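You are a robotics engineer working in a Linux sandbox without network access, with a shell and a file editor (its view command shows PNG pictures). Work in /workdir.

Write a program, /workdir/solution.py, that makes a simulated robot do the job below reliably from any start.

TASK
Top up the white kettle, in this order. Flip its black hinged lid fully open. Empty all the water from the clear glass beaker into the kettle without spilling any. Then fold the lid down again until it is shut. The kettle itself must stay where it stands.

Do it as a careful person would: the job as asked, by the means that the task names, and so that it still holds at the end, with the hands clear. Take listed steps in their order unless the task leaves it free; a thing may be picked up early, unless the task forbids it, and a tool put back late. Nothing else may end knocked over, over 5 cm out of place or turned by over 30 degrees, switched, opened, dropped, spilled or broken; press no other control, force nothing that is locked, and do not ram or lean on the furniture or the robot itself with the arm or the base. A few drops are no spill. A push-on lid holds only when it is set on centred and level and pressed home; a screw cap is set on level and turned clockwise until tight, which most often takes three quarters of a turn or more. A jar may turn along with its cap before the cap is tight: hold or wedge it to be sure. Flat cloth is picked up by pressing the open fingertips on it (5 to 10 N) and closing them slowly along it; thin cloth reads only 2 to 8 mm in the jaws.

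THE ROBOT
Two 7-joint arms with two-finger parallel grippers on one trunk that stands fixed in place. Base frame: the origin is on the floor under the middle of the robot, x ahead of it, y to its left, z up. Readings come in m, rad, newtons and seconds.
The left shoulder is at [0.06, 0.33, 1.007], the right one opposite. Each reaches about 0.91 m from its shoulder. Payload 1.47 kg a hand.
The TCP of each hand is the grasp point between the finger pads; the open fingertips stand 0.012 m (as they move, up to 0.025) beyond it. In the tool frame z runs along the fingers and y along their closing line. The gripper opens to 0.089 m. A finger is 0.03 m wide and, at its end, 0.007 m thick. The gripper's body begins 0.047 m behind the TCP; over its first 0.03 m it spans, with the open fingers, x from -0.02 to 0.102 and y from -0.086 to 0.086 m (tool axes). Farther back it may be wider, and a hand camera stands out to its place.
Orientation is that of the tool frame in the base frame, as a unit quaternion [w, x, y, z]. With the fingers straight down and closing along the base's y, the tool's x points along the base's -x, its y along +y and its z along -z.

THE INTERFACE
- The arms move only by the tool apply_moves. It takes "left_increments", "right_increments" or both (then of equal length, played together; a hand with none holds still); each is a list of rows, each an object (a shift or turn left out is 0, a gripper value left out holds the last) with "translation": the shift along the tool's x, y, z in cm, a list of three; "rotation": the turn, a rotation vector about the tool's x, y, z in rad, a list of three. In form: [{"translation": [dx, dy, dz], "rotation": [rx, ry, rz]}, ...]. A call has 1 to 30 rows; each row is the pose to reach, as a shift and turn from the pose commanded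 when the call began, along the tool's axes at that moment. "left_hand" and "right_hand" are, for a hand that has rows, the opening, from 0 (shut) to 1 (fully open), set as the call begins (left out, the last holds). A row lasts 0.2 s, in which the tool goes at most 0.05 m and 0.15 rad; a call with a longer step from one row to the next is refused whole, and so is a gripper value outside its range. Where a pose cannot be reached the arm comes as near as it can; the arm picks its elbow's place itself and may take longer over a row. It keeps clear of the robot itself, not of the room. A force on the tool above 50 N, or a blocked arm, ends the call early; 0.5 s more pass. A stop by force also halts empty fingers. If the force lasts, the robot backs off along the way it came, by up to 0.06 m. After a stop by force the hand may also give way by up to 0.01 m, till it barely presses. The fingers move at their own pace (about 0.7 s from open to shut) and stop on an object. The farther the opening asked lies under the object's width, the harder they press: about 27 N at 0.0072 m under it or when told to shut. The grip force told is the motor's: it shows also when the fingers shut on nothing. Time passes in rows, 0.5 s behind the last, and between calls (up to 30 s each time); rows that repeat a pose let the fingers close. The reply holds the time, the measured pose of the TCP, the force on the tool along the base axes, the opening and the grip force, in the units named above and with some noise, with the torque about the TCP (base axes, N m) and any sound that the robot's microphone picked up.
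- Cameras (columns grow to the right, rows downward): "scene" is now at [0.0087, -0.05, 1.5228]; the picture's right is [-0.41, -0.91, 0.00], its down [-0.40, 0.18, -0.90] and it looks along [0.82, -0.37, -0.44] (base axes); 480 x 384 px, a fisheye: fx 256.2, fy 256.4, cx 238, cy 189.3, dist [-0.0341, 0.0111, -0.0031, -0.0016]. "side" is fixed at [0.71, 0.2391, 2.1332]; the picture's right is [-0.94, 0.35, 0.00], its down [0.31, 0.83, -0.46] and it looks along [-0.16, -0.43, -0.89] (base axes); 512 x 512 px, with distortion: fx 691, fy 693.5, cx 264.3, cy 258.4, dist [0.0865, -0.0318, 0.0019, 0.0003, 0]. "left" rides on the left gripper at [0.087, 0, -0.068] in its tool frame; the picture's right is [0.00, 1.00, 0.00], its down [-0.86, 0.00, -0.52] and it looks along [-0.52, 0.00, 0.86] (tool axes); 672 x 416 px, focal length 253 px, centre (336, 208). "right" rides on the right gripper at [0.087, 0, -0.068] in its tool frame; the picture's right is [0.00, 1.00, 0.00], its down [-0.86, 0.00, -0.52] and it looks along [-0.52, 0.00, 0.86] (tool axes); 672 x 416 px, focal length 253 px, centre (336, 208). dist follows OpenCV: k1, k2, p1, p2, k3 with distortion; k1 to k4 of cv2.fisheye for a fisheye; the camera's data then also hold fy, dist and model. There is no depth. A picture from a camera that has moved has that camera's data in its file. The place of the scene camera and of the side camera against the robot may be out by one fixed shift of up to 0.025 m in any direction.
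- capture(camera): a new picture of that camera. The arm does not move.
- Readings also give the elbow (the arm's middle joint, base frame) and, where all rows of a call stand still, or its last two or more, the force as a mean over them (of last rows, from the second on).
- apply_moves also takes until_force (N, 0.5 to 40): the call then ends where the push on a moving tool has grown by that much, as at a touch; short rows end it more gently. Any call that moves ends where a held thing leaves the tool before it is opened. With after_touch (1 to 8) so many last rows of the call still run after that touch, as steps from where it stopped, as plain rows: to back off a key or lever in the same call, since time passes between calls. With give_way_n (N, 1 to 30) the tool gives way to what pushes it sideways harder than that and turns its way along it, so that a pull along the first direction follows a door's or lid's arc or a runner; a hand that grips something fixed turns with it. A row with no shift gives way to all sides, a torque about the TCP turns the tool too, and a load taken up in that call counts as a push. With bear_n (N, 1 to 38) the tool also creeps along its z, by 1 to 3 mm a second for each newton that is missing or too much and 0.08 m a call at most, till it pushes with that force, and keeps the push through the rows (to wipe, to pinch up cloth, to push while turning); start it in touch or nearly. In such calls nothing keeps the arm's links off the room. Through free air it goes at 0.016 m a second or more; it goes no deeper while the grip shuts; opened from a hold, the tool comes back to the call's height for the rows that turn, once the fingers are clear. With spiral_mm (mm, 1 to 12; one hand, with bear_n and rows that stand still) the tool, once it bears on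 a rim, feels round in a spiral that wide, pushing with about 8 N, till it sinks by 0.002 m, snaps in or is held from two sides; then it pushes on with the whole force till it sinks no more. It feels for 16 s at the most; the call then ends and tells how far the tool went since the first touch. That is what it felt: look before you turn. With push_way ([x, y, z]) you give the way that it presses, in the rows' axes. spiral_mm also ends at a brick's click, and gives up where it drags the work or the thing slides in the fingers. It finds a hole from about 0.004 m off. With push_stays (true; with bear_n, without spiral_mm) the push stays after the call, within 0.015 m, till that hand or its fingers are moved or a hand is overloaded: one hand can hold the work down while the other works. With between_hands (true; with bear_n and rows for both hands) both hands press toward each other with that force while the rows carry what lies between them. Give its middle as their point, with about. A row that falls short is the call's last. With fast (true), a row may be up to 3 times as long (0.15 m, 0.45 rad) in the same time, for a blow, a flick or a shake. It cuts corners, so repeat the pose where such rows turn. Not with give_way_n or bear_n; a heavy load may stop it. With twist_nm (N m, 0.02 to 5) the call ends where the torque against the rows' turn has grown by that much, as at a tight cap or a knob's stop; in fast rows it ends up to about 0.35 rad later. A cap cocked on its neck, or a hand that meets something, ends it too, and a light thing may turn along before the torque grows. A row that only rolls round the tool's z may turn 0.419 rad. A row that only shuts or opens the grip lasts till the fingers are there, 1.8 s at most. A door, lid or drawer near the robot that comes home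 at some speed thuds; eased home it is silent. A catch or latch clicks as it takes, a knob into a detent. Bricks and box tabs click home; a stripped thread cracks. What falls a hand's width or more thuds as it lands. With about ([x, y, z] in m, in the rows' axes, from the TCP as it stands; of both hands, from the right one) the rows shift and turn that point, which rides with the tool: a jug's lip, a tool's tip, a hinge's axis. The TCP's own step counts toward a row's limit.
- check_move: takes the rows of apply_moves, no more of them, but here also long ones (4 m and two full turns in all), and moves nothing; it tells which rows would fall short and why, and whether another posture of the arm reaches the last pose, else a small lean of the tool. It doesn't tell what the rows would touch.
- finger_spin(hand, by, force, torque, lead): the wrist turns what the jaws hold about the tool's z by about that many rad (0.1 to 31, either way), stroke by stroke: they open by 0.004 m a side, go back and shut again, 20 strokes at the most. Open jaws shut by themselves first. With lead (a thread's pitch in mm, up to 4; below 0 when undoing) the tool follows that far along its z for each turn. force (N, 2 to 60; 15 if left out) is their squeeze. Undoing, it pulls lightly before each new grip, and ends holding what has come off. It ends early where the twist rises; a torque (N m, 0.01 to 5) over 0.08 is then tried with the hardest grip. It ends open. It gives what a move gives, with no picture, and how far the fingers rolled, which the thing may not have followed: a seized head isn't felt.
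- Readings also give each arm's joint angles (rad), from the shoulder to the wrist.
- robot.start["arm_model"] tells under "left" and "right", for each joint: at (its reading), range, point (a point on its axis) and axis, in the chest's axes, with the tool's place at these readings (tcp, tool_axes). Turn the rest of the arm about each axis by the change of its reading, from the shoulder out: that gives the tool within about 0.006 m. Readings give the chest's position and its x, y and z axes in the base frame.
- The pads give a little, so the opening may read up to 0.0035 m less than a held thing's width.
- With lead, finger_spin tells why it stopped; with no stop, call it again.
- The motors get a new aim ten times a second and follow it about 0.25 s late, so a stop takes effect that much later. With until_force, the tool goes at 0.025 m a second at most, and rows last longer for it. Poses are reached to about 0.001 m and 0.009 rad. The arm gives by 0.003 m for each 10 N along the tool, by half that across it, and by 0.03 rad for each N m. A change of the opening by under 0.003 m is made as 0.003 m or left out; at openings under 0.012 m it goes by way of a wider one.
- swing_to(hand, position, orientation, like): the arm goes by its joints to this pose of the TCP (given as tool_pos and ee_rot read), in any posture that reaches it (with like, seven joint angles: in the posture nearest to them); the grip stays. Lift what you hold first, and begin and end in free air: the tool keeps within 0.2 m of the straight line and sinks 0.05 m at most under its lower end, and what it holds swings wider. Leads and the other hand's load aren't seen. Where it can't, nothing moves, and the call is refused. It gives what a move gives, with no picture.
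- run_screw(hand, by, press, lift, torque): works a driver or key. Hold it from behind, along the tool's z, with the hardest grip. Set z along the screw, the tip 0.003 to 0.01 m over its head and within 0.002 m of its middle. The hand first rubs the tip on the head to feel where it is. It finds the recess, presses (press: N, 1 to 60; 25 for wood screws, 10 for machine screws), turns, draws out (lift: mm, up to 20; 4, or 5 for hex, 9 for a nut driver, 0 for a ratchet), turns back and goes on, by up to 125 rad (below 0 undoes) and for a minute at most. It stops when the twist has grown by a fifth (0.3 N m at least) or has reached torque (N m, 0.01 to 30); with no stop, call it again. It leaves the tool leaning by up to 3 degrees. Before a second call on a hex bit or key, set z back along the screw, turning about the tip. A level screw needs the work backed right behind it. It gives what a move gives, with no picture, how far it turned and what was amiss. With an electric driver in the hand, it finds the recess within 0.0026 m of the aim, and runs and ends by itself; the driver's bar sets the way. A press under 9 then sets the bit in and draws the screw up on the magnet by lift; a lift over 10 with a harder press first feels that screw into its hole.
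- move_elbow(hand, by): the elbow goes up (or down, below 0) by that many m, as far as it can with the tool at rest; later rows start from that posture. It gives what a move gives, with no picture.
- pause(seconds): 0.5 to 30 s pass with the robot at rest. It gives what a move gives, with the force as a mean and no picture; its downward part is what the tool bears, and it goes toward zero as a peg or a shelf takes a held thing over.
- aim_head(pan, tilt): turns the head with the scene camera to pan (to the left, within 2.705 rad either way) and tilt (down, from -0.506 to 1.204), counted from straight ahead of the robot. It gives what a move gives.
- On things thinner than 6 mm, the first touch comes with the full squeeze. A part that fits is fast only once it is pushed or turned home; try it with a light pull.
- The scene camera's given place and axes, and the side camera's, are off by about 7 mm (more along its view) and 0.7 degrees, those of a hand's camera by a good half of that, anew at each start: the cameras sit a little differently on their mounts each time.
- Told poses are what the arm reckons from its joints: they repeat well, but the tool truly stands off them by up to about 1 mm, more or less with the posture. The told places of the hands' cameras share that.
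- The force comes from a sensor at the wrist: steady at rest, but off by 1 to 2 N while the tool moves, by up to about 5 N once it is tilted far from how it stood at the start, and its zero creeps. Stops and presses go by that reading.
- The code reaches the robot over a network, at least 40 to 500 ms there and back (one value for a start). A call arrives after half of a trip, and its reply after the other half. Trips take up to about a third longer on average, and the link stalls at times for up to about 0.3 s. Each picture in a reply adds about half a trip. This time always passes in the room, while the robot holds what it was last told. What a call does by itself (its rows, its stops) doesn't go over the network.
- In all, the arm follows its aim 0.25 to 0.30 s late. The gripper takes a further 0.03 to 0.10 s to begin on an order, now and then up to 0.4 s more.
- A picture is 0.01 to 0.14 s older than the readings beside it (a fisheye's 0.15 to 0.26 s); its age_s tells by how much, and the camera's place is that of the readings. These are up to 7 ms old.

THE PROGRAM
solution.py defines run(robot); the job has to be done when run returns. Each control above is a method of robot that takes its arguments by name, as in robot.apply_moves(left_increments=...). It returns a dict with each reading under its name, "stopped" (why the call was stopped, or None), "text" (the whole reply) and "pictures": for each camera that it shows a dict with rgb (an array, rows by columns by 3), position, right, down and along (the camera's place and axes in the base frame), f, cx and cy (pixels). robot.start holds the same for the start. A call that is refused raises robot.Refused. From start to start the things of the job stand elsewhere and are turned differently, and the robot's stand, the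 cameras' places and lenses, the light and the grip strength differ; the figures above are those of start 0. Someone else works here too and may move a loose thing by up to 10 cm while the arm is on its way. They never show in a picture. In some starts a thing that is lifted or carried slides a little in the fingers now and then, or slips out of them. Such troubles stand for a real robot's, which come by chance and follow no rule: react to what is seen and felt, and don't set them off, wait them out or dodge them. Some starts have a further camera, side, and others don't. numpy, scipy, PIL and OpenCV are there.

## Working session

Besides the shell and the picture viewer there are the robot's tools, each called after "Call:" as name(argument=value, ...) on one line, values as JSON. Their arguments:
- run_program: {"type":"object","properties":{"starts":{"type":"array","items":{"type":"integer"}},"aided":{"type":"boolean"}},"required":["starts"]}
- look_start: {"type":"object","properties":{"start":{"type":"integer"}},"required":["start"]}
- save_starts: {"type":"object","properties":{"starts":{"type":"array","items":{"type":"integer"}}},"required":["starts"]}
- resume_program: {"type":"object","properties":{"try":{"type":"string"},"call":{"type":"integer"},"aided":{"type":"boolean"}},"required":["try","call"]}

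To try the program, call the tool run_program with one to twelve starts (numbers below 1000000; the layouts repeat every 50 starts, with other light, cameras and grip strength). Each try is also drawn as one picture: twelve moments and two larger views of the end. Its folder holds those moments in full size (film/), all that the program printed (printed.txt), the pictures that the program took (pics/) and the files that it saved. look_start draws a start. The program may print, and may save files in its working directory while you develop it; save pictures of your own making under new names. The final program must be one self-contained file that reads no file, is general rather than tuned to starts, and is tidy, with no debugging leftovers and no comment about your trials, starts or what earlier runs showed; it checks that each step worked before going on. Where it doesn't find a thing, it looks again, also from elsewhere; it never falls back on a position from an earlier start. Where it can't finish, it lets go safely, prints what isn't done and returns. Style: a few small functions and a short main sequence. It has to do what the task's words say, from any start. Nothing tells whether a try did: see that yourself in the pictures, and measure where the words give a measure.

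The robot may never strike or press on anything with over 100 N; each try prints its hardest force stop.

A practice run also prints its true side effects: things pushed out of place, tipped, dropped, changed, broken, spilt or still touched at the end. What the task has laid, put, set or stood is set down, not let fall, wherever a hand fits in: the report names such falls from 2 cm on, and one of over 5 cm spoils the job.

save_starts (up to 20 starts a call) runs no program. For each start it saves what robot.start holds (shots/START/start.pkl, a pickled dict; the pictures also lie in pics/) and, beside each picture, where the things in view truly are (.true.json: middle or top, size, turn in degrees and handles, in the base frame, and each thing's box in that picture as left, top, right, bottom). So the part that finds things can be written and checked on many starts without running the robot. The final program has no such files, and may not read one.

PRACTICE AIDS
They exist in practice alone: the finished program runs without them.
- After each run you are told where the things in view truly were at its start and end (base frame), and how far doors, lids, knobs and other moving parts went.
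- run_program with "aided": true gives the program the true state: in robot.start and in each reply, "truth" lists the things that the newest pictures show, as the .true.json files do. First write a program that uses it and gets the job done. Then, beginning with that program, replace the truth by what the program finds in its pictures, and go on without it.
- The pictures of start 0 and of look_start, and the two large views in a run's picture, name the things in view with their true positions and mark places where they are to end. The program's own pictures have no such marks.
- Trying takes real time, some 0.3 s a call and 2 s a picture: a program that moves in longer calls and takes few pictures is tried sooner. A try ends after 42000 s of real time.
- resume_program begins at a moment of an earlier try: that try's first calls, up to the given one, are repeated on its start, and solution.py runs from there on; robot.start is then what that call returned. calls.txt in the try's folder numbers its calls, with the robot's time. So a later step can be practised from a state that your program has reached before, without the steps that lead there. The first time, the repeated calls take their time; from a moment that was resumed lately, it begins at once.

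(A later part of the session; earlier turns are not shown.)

```bash
cd /workdir && cat mk.sh && wc -l src/*.py && cat src/a_geom.py src/b_arm.py
```

```text
#!/bin/bash
cd /workdir; cat src/[a-y]_*.py > solution.py; for f in "$@"; do cat dev/$f.py >> solution.py; done; python -m pyflakes solution.py 2>/dev/null; python -c "import ast;ast.parse(open('solution.py').read())"; wc -l solution.py; date +%T
  207 src/a_geom.py
  168 src/b_arm.py
  138 src/c_plan.py
   82 src/d_see.py
  121 src/e_find.py
   91 src/f_scene.py
  215 src/g_steps.py
 1022 total
"""Top up the kettle: open its lid, empty the beaker into it, shut the lid.

Poses are 4x4 matrices in the base frame, and most helpers take whole arrays of them.
The kettle's frame stands on the bench under the lid's middle, x toward the handle.
The beaker's frame lies in the middle of its rim, z up its axis.
"""
from contextlib import suppress

import cv2
import numpy as np
from scipy import ndimage
from scipy.spatial.transform import Rotation

rad = np.radians
X, Y, Z = 0, 1, 2

BENCH_Z = 0.9
KETTLE_HEIGHT = 0.196
LID_RADIUS = 0.058
HINGE = (0.0618, 0, 0.199)          # in the kettle's frame
KNOB = (-0.0126, 0, 0.023)          # from the lid's middle
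HANDLE_TOP = (0.088, 0, 0.196)
LID_AJAR, LID_FREE = rad(3), rad(11)    # lying on the catch, and clear of it
LID_OPEN = rad(82)
BEAKER_HEIGHT, BEAKER_RADIUS = 0.092, 0.035
GRIP_DEPTH = 0.038                  # below the beaker's rim
FIRST_TILT, FULL_TILT = rad(25), rad(112)
STREAM_SPEED = 0.28                 # m/s, as the water leaves the lip
SAFE_PULL = 10                      # N on the knob; with more the kettle begins to rise
COST_LIMIT = 14                     # dearer plans touch something or strain the arm
JAW_SPAN, JAWS_ROUND_KNOB = 0.089, 0.055
HOME = (-0.75, 0, 1.9, 0, 1.05, 0)  # joint angles from the second on
STEEP = (-0.65, 0, 1.75, 0, 1.55, 0)


class Failed(Exception):
    """A step did not work; the text tells what was wrong."""


# ---------------------------------------------------------------- geometry

def shift(x=0.0, y=0.0, z=0.0):
    xyz = np.stack(np.broadcast_arrays(x, y, z), -1)
    pose = np.tile(np.eye(4), xyz.shape[:-1] + (1, 1))
    pose[..., :3, 3] = xyz
    return pose


def turn(axis, angle):
    i, j = (axis + 1) % 3, (axis + 2) % 3
    pose = np.tile(np.eye(4), np.shape(angle) + (1, 1))
    pose[..., i, i] = pose[..., j, j] = np.cos(angle)
    pose[..., j, i], pose[..., i, j] = np.sin(angle), -np.sin(angle)
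    return pose


def aim(heading, pitch):
    """Tool orientation: fingers toward heading, pitch below level, camera on top."""
    return turn(Z, heading) @ turn(Y, pitch - np.pi / 2) @ turn(X, np.pi)


def place(pose, points):
    return points @ np.swapaxes(pose[..., :3, :3], -1, -2) + pose[..., None, :3, 3]


def bearing(vector):
    return np.arctan2(vector[..., 1], vector[..., 0])


def ring(radius, z, count=24, span=np.pi):
    angle = ((np.arange(count) + 0.5) / count * 2 - 1) * span
    return np.c_[radius * np.cos(angle), radius * np.sin(angle), np.full(count, z)]


def line(*corners, count=6):
    return np.concatenate([np.linspace(a, b, count, endpoint=False) for a, b in zip(corners, corners[1:])])


def rotation_between(a, b):
    """Rotation vector from a to b, in a's axes."""
    relative = np.swapaxes(a[..., :3, :3], -1, -2) @ b[..., :3, :3]
    return Rotation.from_matrix(relative.reshape(-1, 3, 3)).as_rotvec().reshape(relative.shape[:-1])


def blend(a, b, part):
    """The pose that lies the given part of the way from a to b."""
    part = np.asarray(part)[..., None]
    vector = rotation_between(a, b) * part
    pose = shift(*np.moveaxis(a[..., :3, 3] * (1 - part) + b[..., :3, 3] * part, -1, 0))
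    step = Rotation.from_rotvec(vector.reshape(-1, 3)).as_matrix()
    pose[..., :3, :3] = a[..., :3, :3] @ step.reshape(vector.shape + (3,))
    return pose


def legs(stops, count):
    """Straight paths through the stops, with count poses to each leg."""
    stops = [stop[..., None, :, :] for stop in np.broadcast_arrays(*stops)]
    part = np.arange(1, count + 1) / count
    return np.concatenate([blend(a, b, part) for a, b in zip(stops, stops[1:])], -3)


def eased(path, step, turn_step):
    """Rows along a path that start and stop softly and keep within the given steps."""
    length = np.maximum(np.linalg.norm(np.diff(path[:, :3, 3], axis=0), axis=1) / step,
                        np.linalg.norm(rotation_between(path[:-1], path[1:]), axis=1) / turn_step)
    reached = np.r_[0, np.cumsum(length + 1e-9)]
    count = int(reached[-1]) + 3
    speed = np.minimum(np.minimum(np.arange(count) + 1, count - np.arange(count)), 3)
    index = np.interp(np.cumsum(speed) / speed.sum() * reached[-1], reached, np.arange(len(path)))
    low = np.minimum(index.astype(int), len(path) - 2)
    return blend(path[low], path[low + 1], index - low)


def search(cost_of, bounds, guess=None, count=900):
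    """The cheapest settings within the bounds, as (cost, settings), by sampling round the best so far."""
    low, high = np.array(bounds, float).T
    random = np.random.default_rng(0)
    tries = random.uniform(low, high, (count, len(low)))
    if guess is not None:
        tries[:300] = np.clip(guess + random.normal(size=(300, len(low))) * 0.03 * (high - low), low, high)
    for spread in np.geomspace(0.15, 0.006, 12):
        best = tries[np.argsort(cost_of(tries.T))[:20]]
        near = np.repeat(best, 10, 0) + random.normal(size=(200, len(low))) * spread * (high - low)
        tries = np.clip(np.r_[best, near], low, high)
    cost = cost_of(tries.T)
    return cost.min(), tries[cost.argmin()]


def lid_frame(kettle, angle):
    return kettle @ shift(*HINGE) @ turn(Y, angle) @ shift(-HINGE[0])


# ---------------------------------------------------------------- shapes to keep apart

def cylinder(frame, x, y, bottom, top, radius):
    return frame @ shift(x, y, (bottom + top) / 2), radius, (top - bottom) / 2


def kettle_solids(kettle, lid_angle=None):
    solids = [cylinder(kettle, *size) for size in [
        (0, 0, 0, 0.1, 0.078), (0, 0, 0.1, 0.15, 0.069), (0, 0, 0.15, 0.196, 0.063),    # body
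        (-0.055, 0, 0.15, 0.196, 0.028), (0.057, -0.1, 0, 0.035, 0.025),                # spout, switch
        (0.073, 0, 0.03, 0.205, 0.016), (0.099, 0, 0.03, 0.205, 0.016), (0.124, 0, 0.03, 0.195, 0.016)]]
    if lid_angle is not None:
        lid = lid_frame(kettle, lid_angle)
        solids += [cylinder(lid, *size) for size in [
            (0.017, 0, -0.005, 0.003, 0.056), (-0.012, 0.027, -0.005, 0.003, 0.028),
            (-0.012, -0.027, -0.005, 0.003, 0.028), (KNOB[0], 0, 0, 0.028, 0.012)]]
    return solids


def beaker_solids(beaker):
    return [cylinder(beaker, 0, 0, -BEAKER_HEIGHT, 0, BEAKER_RADIUS)]


def distance(points, solids):
    """From each point to the bench or the nearest of the solids; below zero inside."""
    flat = points.reshape(-1, 3).astype(np.float32)
    nearest = flat[:, 2] - BENCH_Z
    for frame, radius, half in solids:
        x, y, z = np.float32(frame[:3, :3].T) @ (flat - np.float32(frame[:3, 3])).T
        side, end = np.sqrt(x * x + y * y) - radius, np.abs(z) - half
        outside = np.sqrt(np.maximum(side, 0) ** 2 + np.maximum(end, 0) ** 2)
        nearest = np.minimum(nearest, outside + np.minimum(np.maximum(side, end), 0))
    return nearest.reshape(points.shape[:-1])


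def fingertip(opening):
    """How far the fingers stand beyond the TCP: they swing forward as they shut."""
    return np.sqrt(0.055 ** 2 - (opening / 2 - 0.009) ** 2) - 0.03


def hand_balls(opening, with_tips=True):
    """The hand as balls (x, y, z, radius) in the tool frame."""
    y, tip = opening / 2, fingertip(opening)
    half = [(0, y + 0.02, tip - 0.052, 0.02), (0, y / 2 + 0.036, tip / 2 - 0.078, 0.021),
            (0, 0.022, -0.07, 0.024), (0, 0.02, -0.11, 0.038)]
    if with_tips:
        half += [(x, y + thick, tip - back, 0.008) for x in (-0.008, 0.008)
                 for thick, back in ((0.001, 0.006), (0.006, 0.025))]
    middle = [(0.087, 0, -0.07, 0.024), (0.06, 0, -0.105, 0.018), (0, 0, -0.15, 0.043),
              (0, 0, -0.2, 0.045), (0, 0, -0.25, 0.052)]
    return np.r_[half, np.array(half) * (1, -1, 1, 1), middle]


def hand_solids(tool):
    """A shut hand, with a wide berth: fingers, body and camera."""
    return [cylinder(tool, *size) for size in [(0, 0, -0.03, 0.03, 0.035), (0, 0, -0.32, -0.03, 0.075),
                                               (0.08, 0, -0.125, -0.035, 0.045)]]


def glass_balls():
    """The beaker's wall as small balls in its own frame."""
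    wall = np.concatenate([ring(BEAKER_RADIUS, z, 12) for z in np.linspace(-BEAKER_HEIGHT, 0, 5)])
    return np.c_[wall, np.full(len(wall), 0.002)]


def clearance(paths, balls, solids):
    """The least room that the balls have along each path."""
    return (distance(place(paths, balls[:, :3]), solids) - balls[:, 3]).min((-1, -2))


def crowding(room):
    """Cost of passing that close to something."""
    return 4 * np.clip(1 - room / 0.03, 0, 1) ** 2 + 1000 * np.clip(0.006 - room, 0, None)


# ---------------------------------------------------------------- the arms

class Arm:
    """One arm: its kinematic model, its last readings and its moves."""

    def __init__(self, robot, side):
        self.robot, self.side, self.reply = robot, side, robot.start
        model = robot.start["arm_model"][side]
        chest, origin = np.array(robot.start["chest axes"]), np.array(robot.start["chest position"])
        self.axes = np.array(model["axis"]) @ chest
        self.axes /= np.linalg.norm(self.axes, axis=1, keepdims=True)
        self.points = np.array(model["point"]) @ chest + origin
        self.zero, (self.low, self.high) = np.array(model["at"]), np.array(model["range"]).T
        self.tool = shift(*(model["tcp"] @ chest + origin))
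        self.tool[:3, :3] = Rotation.from_matrix((model["tool_axes"] @ chest).T).as_matrix()
        self.shoulder = self.points[0]
        self.outward = np.sign(self.shoulder[Y])
        self.commanded, self.camera_offset = self.pose, None

    def read(self, name):
        return np.array(self.reply[f"{self.side}_{name}"])

    @property
    def pose(self):
        pose = shift(*self.read("tool_pos"))
        pose[:3, :3] = Rotation.from_quat(np.roll(self.read("ee_rot"), -1)).as_matrix()
        return pose

    def forward(self, joints):
        """Tool poses, joint axes and joint points for rows of joint angles."""
        spin, offset = np.tile(np.eye(3), (len(joints), 1, 1)), np.zeros((len(joints), 3))
        axes, points = [], []
        for axis, point, angle in zip(self.axes, self.points, (joints - self.zero).T[..., None, None]):
            axes.append(spin @ axis)
            points.append(spin @ point + offset)
            cross = np.cross(np.eye(3), axis)
            spin = spin @ (np.eye(3) + np.sin(angle) * cross + (1 - np.cos(angle)) * (cross @ cross))
            offset = points[-1] - spin @ point
        moved = shift(*offset.T)
        moved[:, :3, :3] = spin
        return moved @ self.tool, np.stack(axes, 1), np.stack(points, 1)

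    def rehearse(self, paths, solids, joints):
        """Follow the paths with the model, from these joints. Returns what each costs in
        nearness to the arm's limits, in sudden joint turns and in room for the forearm."""
        joints = np.broadcast_to(joints, (len(paths), 7))
        cost, forearm = np.zeros(len(paths)), []
        for goal in np.swapaxes(paths, 0, 1):
            before, errors = joints, []
            for _ in range(4):
                tool, axes, points = self.forward(joints)
                twist = (tool[:, :3, :3] @ rotation_between(tool, goal)[..., None])[..., 0]
                error = np.c_[goal[:, :3, 3] - tool[:, :3, 3], 0.3 * twist]
                errors.append(np.linalg.norm(error, axis=1))
                effect = np.concatenate([np.cross(axes, tool[:, None, :3, 3] - points), 0.3 * axes], 2)
                damped = np.swapaxes(effect, 1, 2) @ effect + 2e-4 * np.eye(6)
                step = (effect @ np.linalg.solve(damped, error[..., None]))[..., 0]
                joints = joints + step / np.maximum(np.abs(step).max(1, keepdims=True) / 0.4, 1)
            margin = np.minimum(joints - self.low, self.high - joints).min(1)
            rush = np.abs(joints - before).max(1) / (errors[0] + 0.01)
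            stretch = np.clip((1.15 - joints[:, 3]) / 0.7, 0, 1)
            cost = np.maximum(cost, 8 * np.clip(1 - margin / 0.5, 0, 2) ** 2 + 8 * stretch ** 2
                              + 0.15 * np.clip(rush - 6, 0, 6) ** 2 + 500 * np.clip(errors[-1] - 0.002, 0, None))
            forearm += [points[:, 3] + part * (points[:, 4] - points[:, 3]) for part in (0, 0.25, 0.5, 0.75, 1)]
        return cost + crowding(distance(np.stack(forearm, 1), solids).min(1) - 0.065)

    def rows(self, poses):
        shifts = (np.linalg.inv(self.commanded) @ poses)[:, :3, 3] * 100
        return {f"{self.side}_increments": [{"translation": t.tolist(), "rotation": r.tolist()}
                                            for t, r in zip(shifts, rotation_between(self.commanded, poses))]}

    def play(self, poses, **options):
        """One call of rows. Returns whether it ran to its end."""
        self.reply = self.robot.apply_moves(**self.rows(poses), **options)
        missed = np.linalg.norm(self.pose[:3, 3] - poses[-1, :3, 3])
        self.commanded = self.pose if self.reply["stopped"] or missed > 0.004 else poses[-1]
        return not self.reply["stopped"] and missed < 0.012

    def follow(self, path, step=0.035, turn_step=0.11, **options):
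        """Move along a path, or straight to one pose, through free air."""
        poses = eased(np.r_[self.commanded[None], np.reshape(path, (-1, 4, 4))], step, turn_step)
        for part in np.array_split(poses, (len(poses) + 29) // 30):
            if not self.play(part, **options):
                raise Failed(f"the {self.side} arm stopped short ({self.reply['stopped'] or 'out of reach'})")

    def feel(self, path, force):
        """Creep along a short path until the push grows by force. Returns whether it did."""
        poses = eased(np.r_[self.commanded[None], np.reshape(path, (-1, 4, 4))], 0.002, 0.03)
        parts = np.array_split(poses, (len(poses) + 29) // 30)
        return not all(self.play(part, until_force=force) for part in parts)

    def strain(self, poses, limit):
        """Go through close poses one by one until a click or a resistance of limit. Returns which, if any."""
        before = self.rest()
        for pose in poses:
            way = pose[:3, 3] - self.commanded[:3, 3]
            self.play(pose[None])
            if "click" in str(self.reply.get("heard")):
                return "click"
            if self.reply["stopped"] or (before - self.read("wrist_force")) @ way > limit * np.linalg.norm(way):
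                return "resistance"
        return None

    def jaws(self, width):
        """Drive the fingers toward this opening and return the one reached."""
        self.play(self.commanded[None], **{f"{self.side}_hand": width / JAW_SPAN})
        return float(self.read("opening"))

    def rest(self, seconds=0.5):
        """Hold still and return the mean force on the tool."""
        self.reply = self.robot.pause(seconds=seconds)
        return self.read("wrist_force")

    def holds_beaker(self):
        return abs(self.read("opening") - 2 * BEAKER_RADIUS) < 0.007

    def picture(self):
        return self.robot.capture(camera=self.side)["pictures"][self.side]

    def look(self):
        return View(self.picture(), self.camera_offset, float(self.read("opening")))

    def raised(self, toward, posture=HOME):
        """Joints and tool pose with the hand high and near the shoulder, facing a pose or a heading."""
        heading = bearing(toward[:3, 3] - self.shoulder) if np.ndim(toward) else toward
        joints = np.r_[heading * np.sign(self.axes[0, Z]), posture]
        return joints, self.forward(joints[None])[0][0]

    def swing(self, joints, goal):
        """Go by the joints. Returns whether the arm got to this very posture."""
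        if np.abs(self.read("joint angles") - joints).max() < 0.03:
            return True
        quaternion = np.roll(Rotation.from_matrix(goal[:3, :3]).as_quat(), 1)
        try:
            self.reply = self.robot.swing_to(hand=self.side, position=goal[:3, 3].tolist(),
                                             orientation=quaternion.tolist(), like=joints.tolist())
        except self.robot.Refused:
            return False
        self.commanded = self.pose
        if self.reply["stopped"]:
            raise Failed(f"the {self.side} arm was held up in a swing")
        return np.abs(self.read("joint angles") - joints).max() < 0.3

    def go_home(self, toward):
        """Swing to the raised posture; a bent-over wrist gets there by way of a steeper one."""
        if abs(self.read("joint angles")[5]) < 1.9 and self.swing(*self.raised(toward)):
            return
        for heading in self.outward * np.array([0.3, 0, 0.6, 0.9]):
            if self.swing(*self.raised(heading, STEEP)) and self.swing(*self.raised(toward)):
                return
        raise Failed(f"the {self.side} arm found no way to its raised posture")

    def park(self):
        self.go_home(self.outward)

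    def withdraw(self):
        """From wherever a step broke off: set down what is held, let go, back off and rise."""
        self.rest()
        if self.holds_beaker():
            self.feel(shift(z=BENCH_Z + 0.03 - self.commanded[Z, 3]) @ self.commanded, 2)
        self.jaws(min(self.read("opening") + 0.03, JAW_SPAN))
        if self.commanded[Z, 3] < BENCH_Z + 0.36:
            back = self.commanded @ shift(z=-0.05)
            with suppress(Failed):
                self.follow([back, lifted(back, BENCH_Z + 0.38)], 0.02)
        self.jaws(JAW_SPAN)
```

```bash
cd /workdir && cat src/c_plan.py src/d_see.py
```

```text
# ---------------------------------------------------------------- planning

def lifted(pose, height):
    return shift(z=np.maximum(height - pose[..., Z, 3], 0)) @ pose


LID_BOUNDS = [(-4, 4), (0, 1.65), (0, 1.65), (0.05, 0.6)]


def knob_hold(kettle, style, angle):
    """Tool pose on the knob with the lid at angle. The style gives the fingers' heading over the lid
    and their pitch with it shut and open: the knob pivots between the pads by the difference."""
    heading, shut, opened, _ = style
    pitch = shut + (opened - shut) * angle / LID_OPEN
    return lid_frame(kettle, angle) @ shift(*KNOB) @ aim(heading, pitch) @ shift(0.006, 0, -0.019)


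def knob_route(home, kettle, style, angle):
    """The stops from home to the knob."""
    hold = knob_hold(kettle, style, angle)
    near = shift(*0.02 * lid_frame(kettle, angle)[:3, Z]) @ hold @ shift(z=-0.04)
    return [home, blend(lifted(near @ shift(z=-0.03), 1.2 + 0.1 * np.sin(angle)), home, style[3]), near, hold]


def plan_lid(arm, kettle, start, end, others):
    """The best style for this arm to take the lid from start to end, as (cost, style)."""
    joints, home = arm.raised(kettle)

    def cost_of(style):
        come, leave = legs(knob_route(home, kettle, style, start), 4), legs(knob_route(home, kettle, style, end)[::-1], 4)
        angles = np.linspace(start, end, 8)
        arc = np.stack([knob_hold(kettle, style, angle) for angle in angles], 1)
        near = np.min([clearance(arc[:, [i]], hand_balls(JAWS_ROUND_KNOB, False), kettle_solids(kettle, angle) + others)
                       for i, angle in enumerate(angles)], 0)
        far = np.minimum(clearance(come[:, :8], hand_balls(JAW_SPAN), kettle_solids(kettle, start) + others),
                         clearance(leave[:, 3:], hand_balls(JAWS_ROUND_KNOB), kettle_solids(kettle, end) + others))
        strain = arm.rehearse(np.concatenate([come, arc, leave], 1), kettle_solids(kettle) + others, joints)
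        return strain + crowding(near + 0.004) + crowding(far) + 3 * (style[1] - style[2]) ** 2

    return search(cost_of, LID_BOUNDS)


PRESS_BOUNDS = [(-1.3, 1.3), (0.1, 1.2), (0.05, 0.6)]


def press_route(arm, home, kettle, style):
    """The stops from home till the shut fingertips lie on top of the kettle's handle."""
    facing, pitch, detour = style
    top = (kettle @ shift(*HANDLE_TOP))[:3, 3]
    press = shift(*top) @ aim(bearing(top - arm.shoulder) + facing, pitch) @ shift(0.015, 0, -0.025)
    return [home, blend(lifted(press, 1.22), home, detour), shift(z=0.04) @ press, press]


def plan_press(arm, kettle, others):
    """The best style for this arm to hold the kettle down and leave the knob free, as (cost, style)."""
    joints, home = arm.raised(kettle)
    solids = kettle_solids(kettle, 0) + others

    def cost_of(style):
        come = legs(press_route(arm, home, kettle, style), 4)
        room = np.minimum(clearance(come[:, :8], hand_balls(0), solids), clearance(come, hand_balls(0, False), solids))
        from_knob = clearance(come[:, -1:], hand_balls(0, False), [cylinder(kettle, KNOB[0], 0, 0.2, 0.5, 0.05)])
        return arm.rehearse(come, solids, joints) + crowding(room + 0.01) + crowding(from_knob) + 0.3 * style[0] ** 2

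    return search(cost_of, PRESS_BOUNDS)


def plan_two_hands(puller, presser, kettle, others):
    """The best styles to undo the catch with one arm while the other holds the kettle down."""
    press_cost, press_style = plan_press(presser, kettle, others)
    press = press_route(presser, presser.raised(kettle)[1], kettle, press_style)[-1]
    pull_cost, pull_style = plan_lid(puller, kettle, 0, LID_FREE, others + hand_solids(press))
    return press_cost + pull_cost, pull_style, press_style


POUR_BOUNDS = [(-2, 2), (-1, 1), (-1.8, 1.8), (0.015, 0.15), (-0.014, 0), (-0.15, 0.15), (-0.15, 0.15), (0, 0.12)]
GRASP_BOUNDS = [(-1.2, 1.2), (rad(20), rad(42))]


def tipped(arm, kettle, style, tilt):
    """Pose of the beaker with its lip over the kettle's mouth. The style gives the hand's heading, its
    swivel while tipping, the lip's place on the rim, its least height and its shift toward the spout."""
    facing, swivel, lip, least, aside = style[:5]
    heading = bearing(kettle[:3, 3] - arm.shoulder) + facing + lip + swivel * (tilt / rad(70) - 1)
    height = np.maximum(least, 0.016 + min(0.05 / np.tan(tilt), BEAKER_HEIGHT * np.cos(tilt)))
    throw = STREAM_SPEED * np.sqrt(2 * height / 9.81)
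    mouth = kettle @ shift(aside, 0, KETTLE_HEIGHT + height) @ turn(Z, heading - bearing(kettle[:3, X]))
    return mouth @ shift(-throw / 2) @ turn(Y, tilt) @ shift(-BEAKER_RADIUS) @ turn(Z, -lip)


def carry_route(arm, beaker, kettle, style):
    """The beaker's stops from its place on the bench to the start of the pour."""
    first = tipped(arm, kettle, style, FIRST_TILT)
    high = lifted(beaker, BENCH_Z + KETTLE_HEIGHT + BEAKER_HEIGHT + 0.02 + style[7])
    level = first @ turn(Z, style[2]) @ turn(Y, -FIRST_TILT) @ turn(Z, -style[2])
    return [beaker, high, lifted(shift(style[5], style[6]) @ level, high[..., Z, 3]), first]


def grasp(arm, beaker, facing, pitch):
    """The beaker's pose turned with its x away from the hand, and the tool's pose in that frame."""
    turned = shift(*beaker[:3, 3]) @ turn(Z, bearing(beaker[:3, 3] - arm.shoulder) + facing)
    to_rim = BEAKER_RADIUS * np.cos(pitch) + GRIP_DEPTH * np.sin(pitch)
    return turned, shift(z=-GRIP_DEPTH) @ aim(0, pitch) @ shift(z=0.042 - to_rim)    # rim just off the palm


def grasp_route(home, hold):
    near = shift(z=0.02) @ hold @ shift(z=-0.085)
    return [home, blend(lifted(near, 1.2), home, 0.15), near, hold]


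def plan_pour(arm, beaker, kettle, others):
    """The best way for this arm to take the beaker and pour, as (cost, facing, pitch and pouring style).
    It leaves room for the beaker to slide down in the fingers."""
    joints, home = arm.raised(beaker)
    solids = kettle_solids(kettle, LID_OPEN) + others

    def cost_of(settings):
        (turned, grip), style = grasp(arm, beaker, *settings[:2]), settings[2:]
        come, stops = legs(grasp_route(home, turned @ grip), 4), carry_route(arm, turned, kettle, style)
        pour = np.stack([tipped(arm, kettle, style, tilt) for tilt in np.linspace(FIRST_TILT, FULL_TILT, 9)[1:]], 1)
        glass = np.concatenate([legs(stops[:2], 3), legs(stops[1:3], 6), legs(stops[2:], 3), pour], 1)
        tool, slid = glass @ grip[:, None], glass[:, -11:] @ shift(z=0.015) @ grip[:, None]
        room = np.minimum(clearance(np.concatenate([tool[:, 2:], slid], 1), hand_balls(2 * BEAKER_RADIUS), solids),
                          clearance(glass[:, 2:], glass_balls(), solids))
        return (arm.rehearse(np.concatenate([come, tool], 1), solids, joints) + crowding(room)
                + crowding(clearance(come, hand_balls(JAW_SPAN), solids) + 0.005) + 0.3 * settings[0] ** 2
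                + 40 * style[3] + 0.5 * style[1] ** 2 + 3 * np.hypot(style[5], style[6]) + 3 * style[7])

    return search(cost_of, GRASP_BOUNDS + POUR_BOUNDS)


def overlook(arm, target, aside):
    """A tool pose whose camera looks steeply down on the target."""
    heading, height = bearing(target[:3, 3] - arm.shoulder) + aside, BENCH_Z + 0.48
    back = (height - target[Z, 3]) / np.tan(rad(72))
    return shift(*target[:2, 3], height) @ turn(Z, heading) @ shift(-back) @ aim(0, rad(41)) @ shift(*-CAMERA[:3, 3])


# ---------------------------------------------------------------- seeing

CAMERA = shift(0.087, 0, -0.068) @ turn(Y, -0.543) @ turn(Z, np.pi / 2)     # in the tool frame


def edge_map(grey):
    """Brightness slopes, scaled so that every clear edge peaks near 1 and can be felt from a few pixels off."""
    total = 0
    for blur, share in ((1.0, 0.65), (3.0, 0.35)):
        slope = np.dstack(np.gradient(cv2.GaussianBlur(grey, (0, 0), blur))[::-1])
        strongest = cv2.dilate(np.linalg.norm(slope, axis=2), np.ones((int(4 * blur) + 1,) * 2))
        total = total + share * slope / (strongest[..., None] + 0.02 / blur)
    return total.astype(np.float32)


class View:
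    """A hand camera's picture. The offset tells how far the camera sits from its told place."""

    def __init__(self, picture, offset, opening=None):
        told = np.eye(4)
        told[:3] = np.column_stack([picture[name] for name in ("right", "down", "along", "position")])
        self.tool, self.pose = told @ np.linalg.inv(CAMERA), told @ shift(*offset)
        self.focal, self.centre = picture["f"], np.array([picture["cx"], picture["cy"]]) - 0.5
        rgb = picture["rgb"].astype(np.float32)
        self.colour = rgb / np.maximum(np.percentile(rgb[:250], 85, axis=(0, 1)), 30).astype(np.float32)
        self.tinted = np.float32(np.ptp(cv2.blur(self.colour, (3, 3)), axis=2) > 0.13)
        self.clear = np.ones(rgb.shape[:2], np.float32)
        if opening is not None:
            self.hide_hand(opening)
        self.edges = np.dstack([edge_map(self.colour[..., 0]) * self.clear[..., None], self.clear])

    def hide_hand(self, opening):
        y, tip = opening / 2 - 0.002, fingertip(opening) + 0.002
        finger = np.array([(x, y + out, z) for x in (-0.017, 0.017)
                           for out, z in ((0, tip), (0.011, tip), (0, tip - 0.065), (0.045, tip - 0.065))])
        for side in (1, -1):
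            corners = self.pixels(place(self.tool, finger * (1, side, 1)))[0]
            cv2.fillConvexPoly(self.clear, cv2.convexHull(np.int32(corners)), 0)
        self.clear[-25:] = 0

    def pixels(self, points):
        """Where the points show in the picture, and the pixels to a metre there."""
        local = (points - self.pose[:3, 3]) @ self.pose[:3, :3]
        scale = self.focal / np.maximum(local[..., 2:], 0.01)
        return self.centre + local[..., :2] * scale, scale

    @staticmethod
    def pick(image, pixels):
        """The image's values at these pixels; zero outside of it."""
        flat = np.float32(np.clip(pixels, -9, 9999)).reshape(-1, 1, 2)
        values = [cv2.remap(image, part, None, cv2.INTER_LINEAR) for part in np.array_split(flat, len(flat) // 30000 + 1)]
        return np.concatenate(values).reshape(pixels.shape[:-1] + image.shape[2:])

    def at(self, image, points):
        return self.pick(image, self.pixels(points)[0])

    def outline(self, curve, thickness=0.0):
        """For each point of a curve, how clearly the picture is darker to its left than to its right:
        above zero on such an edge, below zero off it, and zero out of sight."""
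        pixels, scale = self.pixels(curve)
        right = np.gradient(pixels, axis=-2)[..., ::-1] * (-1, 1)
        right /= np.linalg.norm(right, axis=-1, keepdims=True) + 1e-9
        edges = self.pick(self.edges, pixels + right * thickness * scale)
        return (edges[..., :2] * right).sum(-1) - 0.15 * edges[..., 2]


def camera_offset(pictures, opening):
    """How far a hand's camera sits from its told place, by the outline of its own open fingers."""
    view = View({**pictures[0], "rgb": np.max([picture["rgb"] for picture in pictures], 0)}, (0, 0, 0))
    curves = [line(*ends) + (0, opening / 2, 0) for ends in [
        ((-0.0146, 0, -0.02), (-0.0146, 0, 0.009)), ((-0.013, 0, 0.0111), (0.0146, 0, 0.0111)),     # pad
        ((0.015, 0.0025, 0.0108), (0.015, 0.0074, 0.0108)), ((0.015, 0.0074, 0.01), (0.015, 0.0074, -0.002)),
        ((0.015, 0.0083, -0.006), (0.015, 0.0083, -0.02))]]
    curves = [curve[::-1] for curve in curves] + [curve * (1, -1, 1) for curve in curves]

    def cost_of(offset):
        tool = view.pose @ shift(*-offset) @ np.linalg.inv(CAMERA)
        return -np.concatenate([view.outline(place(tool, curve)) for curve in curves], -1).mean(-1)

    return search(cost_of, [(-0.012, 0.012), (-0.012, 0.012), (-0.02, 0.02)], count=4000)
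```

```bash
cd /workdir && cat src/e_find.py src/f_scene.py
```

```text
def bench_grid(around=None):
    """Level frames on the bench: coarse all round the robot, or fine round a pose."""
    if around is None:
        return shift(*np.mgrid[-0.4:1.1:0.007, -1.1:1.1:0.007], BENCH_Z)
    return shift(*around[:2, 3]) @ shift(*np.mgrid[-0.14:0.14:0.0025, -0.14:0.14:0.0025], BENCH_Z)


def peaks(grid, score, count):
    """The frames within the arms' reach where the score has its highest local maxima."""
    reach = np.hypot(grid[..., X, 3], np.abs(grid[..., Y, 3]) - 0.33)
    top = (score == ndimage.maximum_filter(score, 7)) & (reach < 0.95)
    return grid[top][np.argsort(-score[top])[:count]]


MOUTH = ring(LID_RADIUS - 0.004, KETTLE_HEIGHT + 0.002, 32, 2.4)


def kettle_match(view, kettle, lid_angle):
    """How well the picture shows the dark lid, mouth, spout and handle of a kettle that stands like this."""
    spout = line((-0.044, 0.032, 0.197), (-0.076, 0, 0.197), (-0.044, -0.032, 0.197))
    handle = line((0.075, 0, 0.184), (0.1, 0, 0.183), (0.114, 0, 0.176), (0.123, 0, 0.155), (0.122, 0, 0.07), count=4)
    lid, opened = lid_frame(kettle, lid_angle), np.sin(lid_angle)[..., None]
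    top_seen = ((view.pose[:3, 3] - lid[..., :3, 3]) * lid[..., :3, Z]).sum(-1) > 0
    rim = place(lid, np.r_[ring(LID_RADIUS - 0.002, 0.001, 32, 2.4), line((-0.04, 0.03, 0), (-0.04, -0.04, 0), count=7)])
    rim = np.where(top_seen[..., None, None], rim, rim[..., ::-1, :])
    parts = [view.outline(rim, 0.002), opened * view.outline(place(kettle, MOUTH)), view.outline(place(kettle, spout)),
             view.outline(place(kettle, handle), 0.011), view.outline(place(kettle, handle[::-1]), 0.011)]
    return sum(part.sum(-1) for part in parts) / 100


def kettle_places(views, around=None):
    """The likeliest poses of the kettle, best first."""
    grid, disc = bench_grid(around), ring(LID_RADIUS - 0.002, KETTLE_HEIGHT + 0.002, 16)
    places = peaks(grid, sum(view.outline(place(grid, disc)).mean(-1) for view in views), 20)
    poses = places[:, None] @ turn(Z, rad(np.arange(0, 360, 3)))
    match = np.max([sum(kettle_match(view, poses, angle) for view in views) for angle in (0, LID_OPEN)], 0)
    return [poses[i, match[i].argmax()] for i in np.argsort(-match.max(1))[:3]]


def fit_kettle(views, near):
    """The kettle's pose close to the given one and its lid's angle, as (match, pose, angle)."""
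    def pose_of(settings):
        return near @ shift(*settings[:2]) @ turn(Z, settings[2])

    def cost_of(settings):
        return -np.mean([kettle_match(view, pose_of(settings), settings[3]) for view in views], 0)

    angles = rad(np.arange(0, 86))
    angle = angles[cost_of([0, 0, 0, angles]).argmin()]
    bounds = [(-0.015, 0.015), (-0.015, 0.015), (-0.15, 0.15), (max(angle - 0.3, 0), angle + 0.3)]
    cost, best = search(cost_of, bounds, np.r_[0, 0, 0, angle], 1500)
    return -cost, pose_of(best), best[3]


def mouth_missing(view, kettle):
    """Whether the picture shows that the kettle's mouth is not where it should be."""
    x, y = np.mgrid[-0.006:0.007:0.002, -0.006:0.007:0.002]
    mouth = place(kettle @ shift(x, y), MOUTH)
    return view.outline(mouth).mean(-1).max() < 0.2 * view.at(view.clear, mouth).mean() - 0.03


def beaker_match(view, beaker):
    """How well the picture shows the grey outline of a beaker that stands like this."""
    eye = view.pose[:3, 3] - beaker[..., :3, 3]
    half = np.arccos(np.minimum(BEAKER_RADIUS / np.hypot(eye[..., X], eye[..., Y]), 1))[..., None]
    along, ones = (np.arange(8) + 0.5) / 8, np.ones(8)
    angle = np.concatenate([half * (2 * along - 1), half * ones, half + 2 * along * (np.pi - half), -half * ones], -1)
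    angle, depth = angle + bearing(eye)[..., None], np.r_[ones, 1 - along, 0 * ones, along]    # foot, side, rim, side
    radius = BEAKER_RADIUS - 0.002 * depth
    outline = np.broadcast_arrays(radius * np.cos(angle), radius * np.sin(angle), (0.003 - BEAKER_HEIGHT) * depth)
    return view.outline(beaker[..., None, :3, 3] + np.stack(outline, -1)).mean(-1)


def beaker_places(views, solids, around=None):
    """The likeliest poses of the beaker where none of the solids stands, best first."""
    grid = bench_grid(around) @ shift(z=BEAKER_HEIGHT)
    free = distance(grid[..., :3, 3], solids) > 0.005
    return list(peaks(grid, np.where(free, sum(beaker_match(view, grid) for view in views), -9), 3))


def fit_beaker(views, near):
    """The standing beaker's pose close to the given one, as (match, pose)."""
    cost, best = search(lambda offset: -np.mean([beaker_match(view, shift(*offset) @ near) for view in views], 0),
                        [(-0.015, 0.015), (-0.015, 0.015)])
    return -cost, shift(*best) @ near


def fit_grip(view, grip):
    """The tool's pose in the frame of the held beaker, which may have slid down, by its faint rim."""
    down, right = np.gradient(cv2.GaussianBlur(view.colour[..., 0], (0, 0), 0.9))
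    grain = np.dstack([right ** 2 - down ** 2, 2 * right * down]) / (right ** 2 + down ** 2 + 1e-5)[..., None]

    def along_grain(beaker, radius):
        pixels = view.pixels(place(beaker, ring(radius, 0, 90, 2.4)))[0]
        angle = 2 * bearing(np.gradient(pixels, axis=-2))
        return -(view.pick(grain, pixels) * np.stack([np.cos(angle), np.sin(angle)], -1)).sum(-1).mean(-1)

    def cost_of(slide):
        beaker = view.tool @ np.linalg.inv(grip) @ shift(*slide)
        return 0.5 * along_grain(beaker, BEAKER_RADIUS + 0.003) - along_grain(beaker, BEAKER_RADIUS + 0.0007)

    slide = search(cost_of, [(-0.005, 0.005), (-0.005, 0.005), (-0.03, 0.004)], np.zeros(3), 5000)[1]
    return shift(*-slide) @ grip


def find_clutter(views):
    """Cylinders round bottles, jars and the like: over places that are coloured in every picture of them."""
    x, y, z = np.mgrid[-0.4:1.1:0.01, -1.1:1.1:0.01, 0.06:0.25:0.01]
    points = np.stack([x, y, BENCH_Z + z], -1)
    seen = sum(view.at(view.clear, points) for view in views)
    tinted = sum(view.at(view.tinted * view.clear, points) for view in views)
    top = np.where((seen > 2.5) & (tinted > 0.85 * seen), z, 0).max(-1)
    labels, count = ndimage.label(top > 0, np.ones((3, 3)))
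    solids = []
    for part in (labels == label for label in range(1, count + 1)):
        spots = points[part][:, 0, :2]
        if len(spots) > 3:
            solids.append(cylinder(shift(z=BENCH_Z), *spots.mean(0), 0, top[part].max() + 0.03, 0.038))
    return solids


class Scene:
    """The two arms, and what their cameras have told of the bench."""

    def __init__(self, robot):
        self.arms = [Arm(robot, side) for side in ("left", "right")]
        pan = robot.start["head pan, tilt"][0]
        self.work = 0.7 * np.array([np.cos(pan), np.sin(pan), 0])
        self.views, self.kettle_views, self.clutter = [], [], []
        self.kettle, self.lid, self.beaker, self.poured = None, 0.0, None, False

    def obstacles(self):
        """The clutter that an arm could meet at the kettle or the beaker."""
        return [solid for solid in self.clutter
                if min(np.linalg.norm((solid[0] - pose)[:2, 3]) for pose in (self.kettle, self.beaker)) < 0.4]

    def bring(self, arm, toward):
        """Raise one arm toward a pose or a heading, with the other parked out of its way."""
        for other in self.arms:
            if other is not arm:
                other.park()
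        arm.go_home(toward)

    def sweep(self, spread):
        """Look over the bench with each hand in turn, at these headings from that of the work."""
        self.views = []
        for arm in self.arms:
            middle, pictures = np.clip(arm.outward * bearing(self.work - arm.shoulder), -0.35, 1.4), []
            for heading in np.unique(np.clip(middle + spread, -0.75, 1.8))[::-1]:
                self.bring(arm, arm.outward * heading)
                pictures.append(arm.picture())
            arm.camera_offset = camera_offset(pictures, JAW_SPAN)
            self.views += [View(picture, arm.camera_offset, JAW_SPAN) for picture in pictures]

    def look_down(self, target):
        """Two views of the target from above, by the nearer hand."""
        arm = min(self.arms, key=lambda arm: np.linalg.norm(arm.shoulder - target[:3, 3]))
        self.bring(arm, target)
        views = []
        for aside in (-0.5, 0.5):
            with suppress(Failed):
                arm.follow(overlook(arm, target, aside))
            views.append(arm.look())
        self.views = self.views + views
        return views

    def glances(self, last, places, height):
        """Views from above, each with the likeliest pose in them: first of where a thing
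        was last seen or seems to be, then of where it seems to be after a wider sweep."""
        for wide in (False, True):
            if wide:
                self.sweep(np.arange(-1.5, 1.6, 0.5))
            for hint in places(self.views) if wide or last is None else [last]:
                views = self.look_down(lifted(hint, BENCH_Z + height))
                yield views, places(views, hint)[0]

    def find_kettle(self):
        for views, near in self.glances(self.kettle, kettle_places, KETTLE_HEIGHT):
            match, kettle, lid = fit_kettle(views, near)
            if match > 0.15:
                self.kettle, self.lid, self.kettle_views = kettle, lid if lid > rad(8) else 0.0, views
                return
        raise Failed("the kettle is nowhere to be seen")

    def find_beaker(self):
        def places(views, around=None):
            self.clutter = find_clutter(self.views)
            return beaker_places(views, self.clutter + kettle_solids(self.kettle), around)

        for views, near in self.glances(self.beaker, places, BEAKER_HEIGHT):
            match, beaker = fit_beaker(views, near)
            if match > 0.3:
                self.beaker = beaker
                return
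        raise Failed("no standing beaker is to be seen")

    def confirm_kettle(self, view):
        """Refine the kettle's pose by a close view, which has to show the knob where it is expected."""
        match, kettle, lid = fit_kettle([view], self.kettle)
        moved = (lid_frame(kettle, lid) - lid_frame(self.kettle, self.lid)) @ (*KNOB, 1)
        if match < 0.13 or np.linalg.norm(moved) > 0.018:
            raise Failed("the kettle is no longer where it was seen")
        _, self.kettle, lid = fit_kettle(self.kettle_views + [view], self.kettle)
        self.lid = lid if self.lid else 0.0

    def confirm_beaker(self, view):
        match, beaker = fit_beaker([view], self.beaker)
        if match < 0.25:
            raise Failed("the beaker is no longer where it was seen")
        self.beaker = beaker
```

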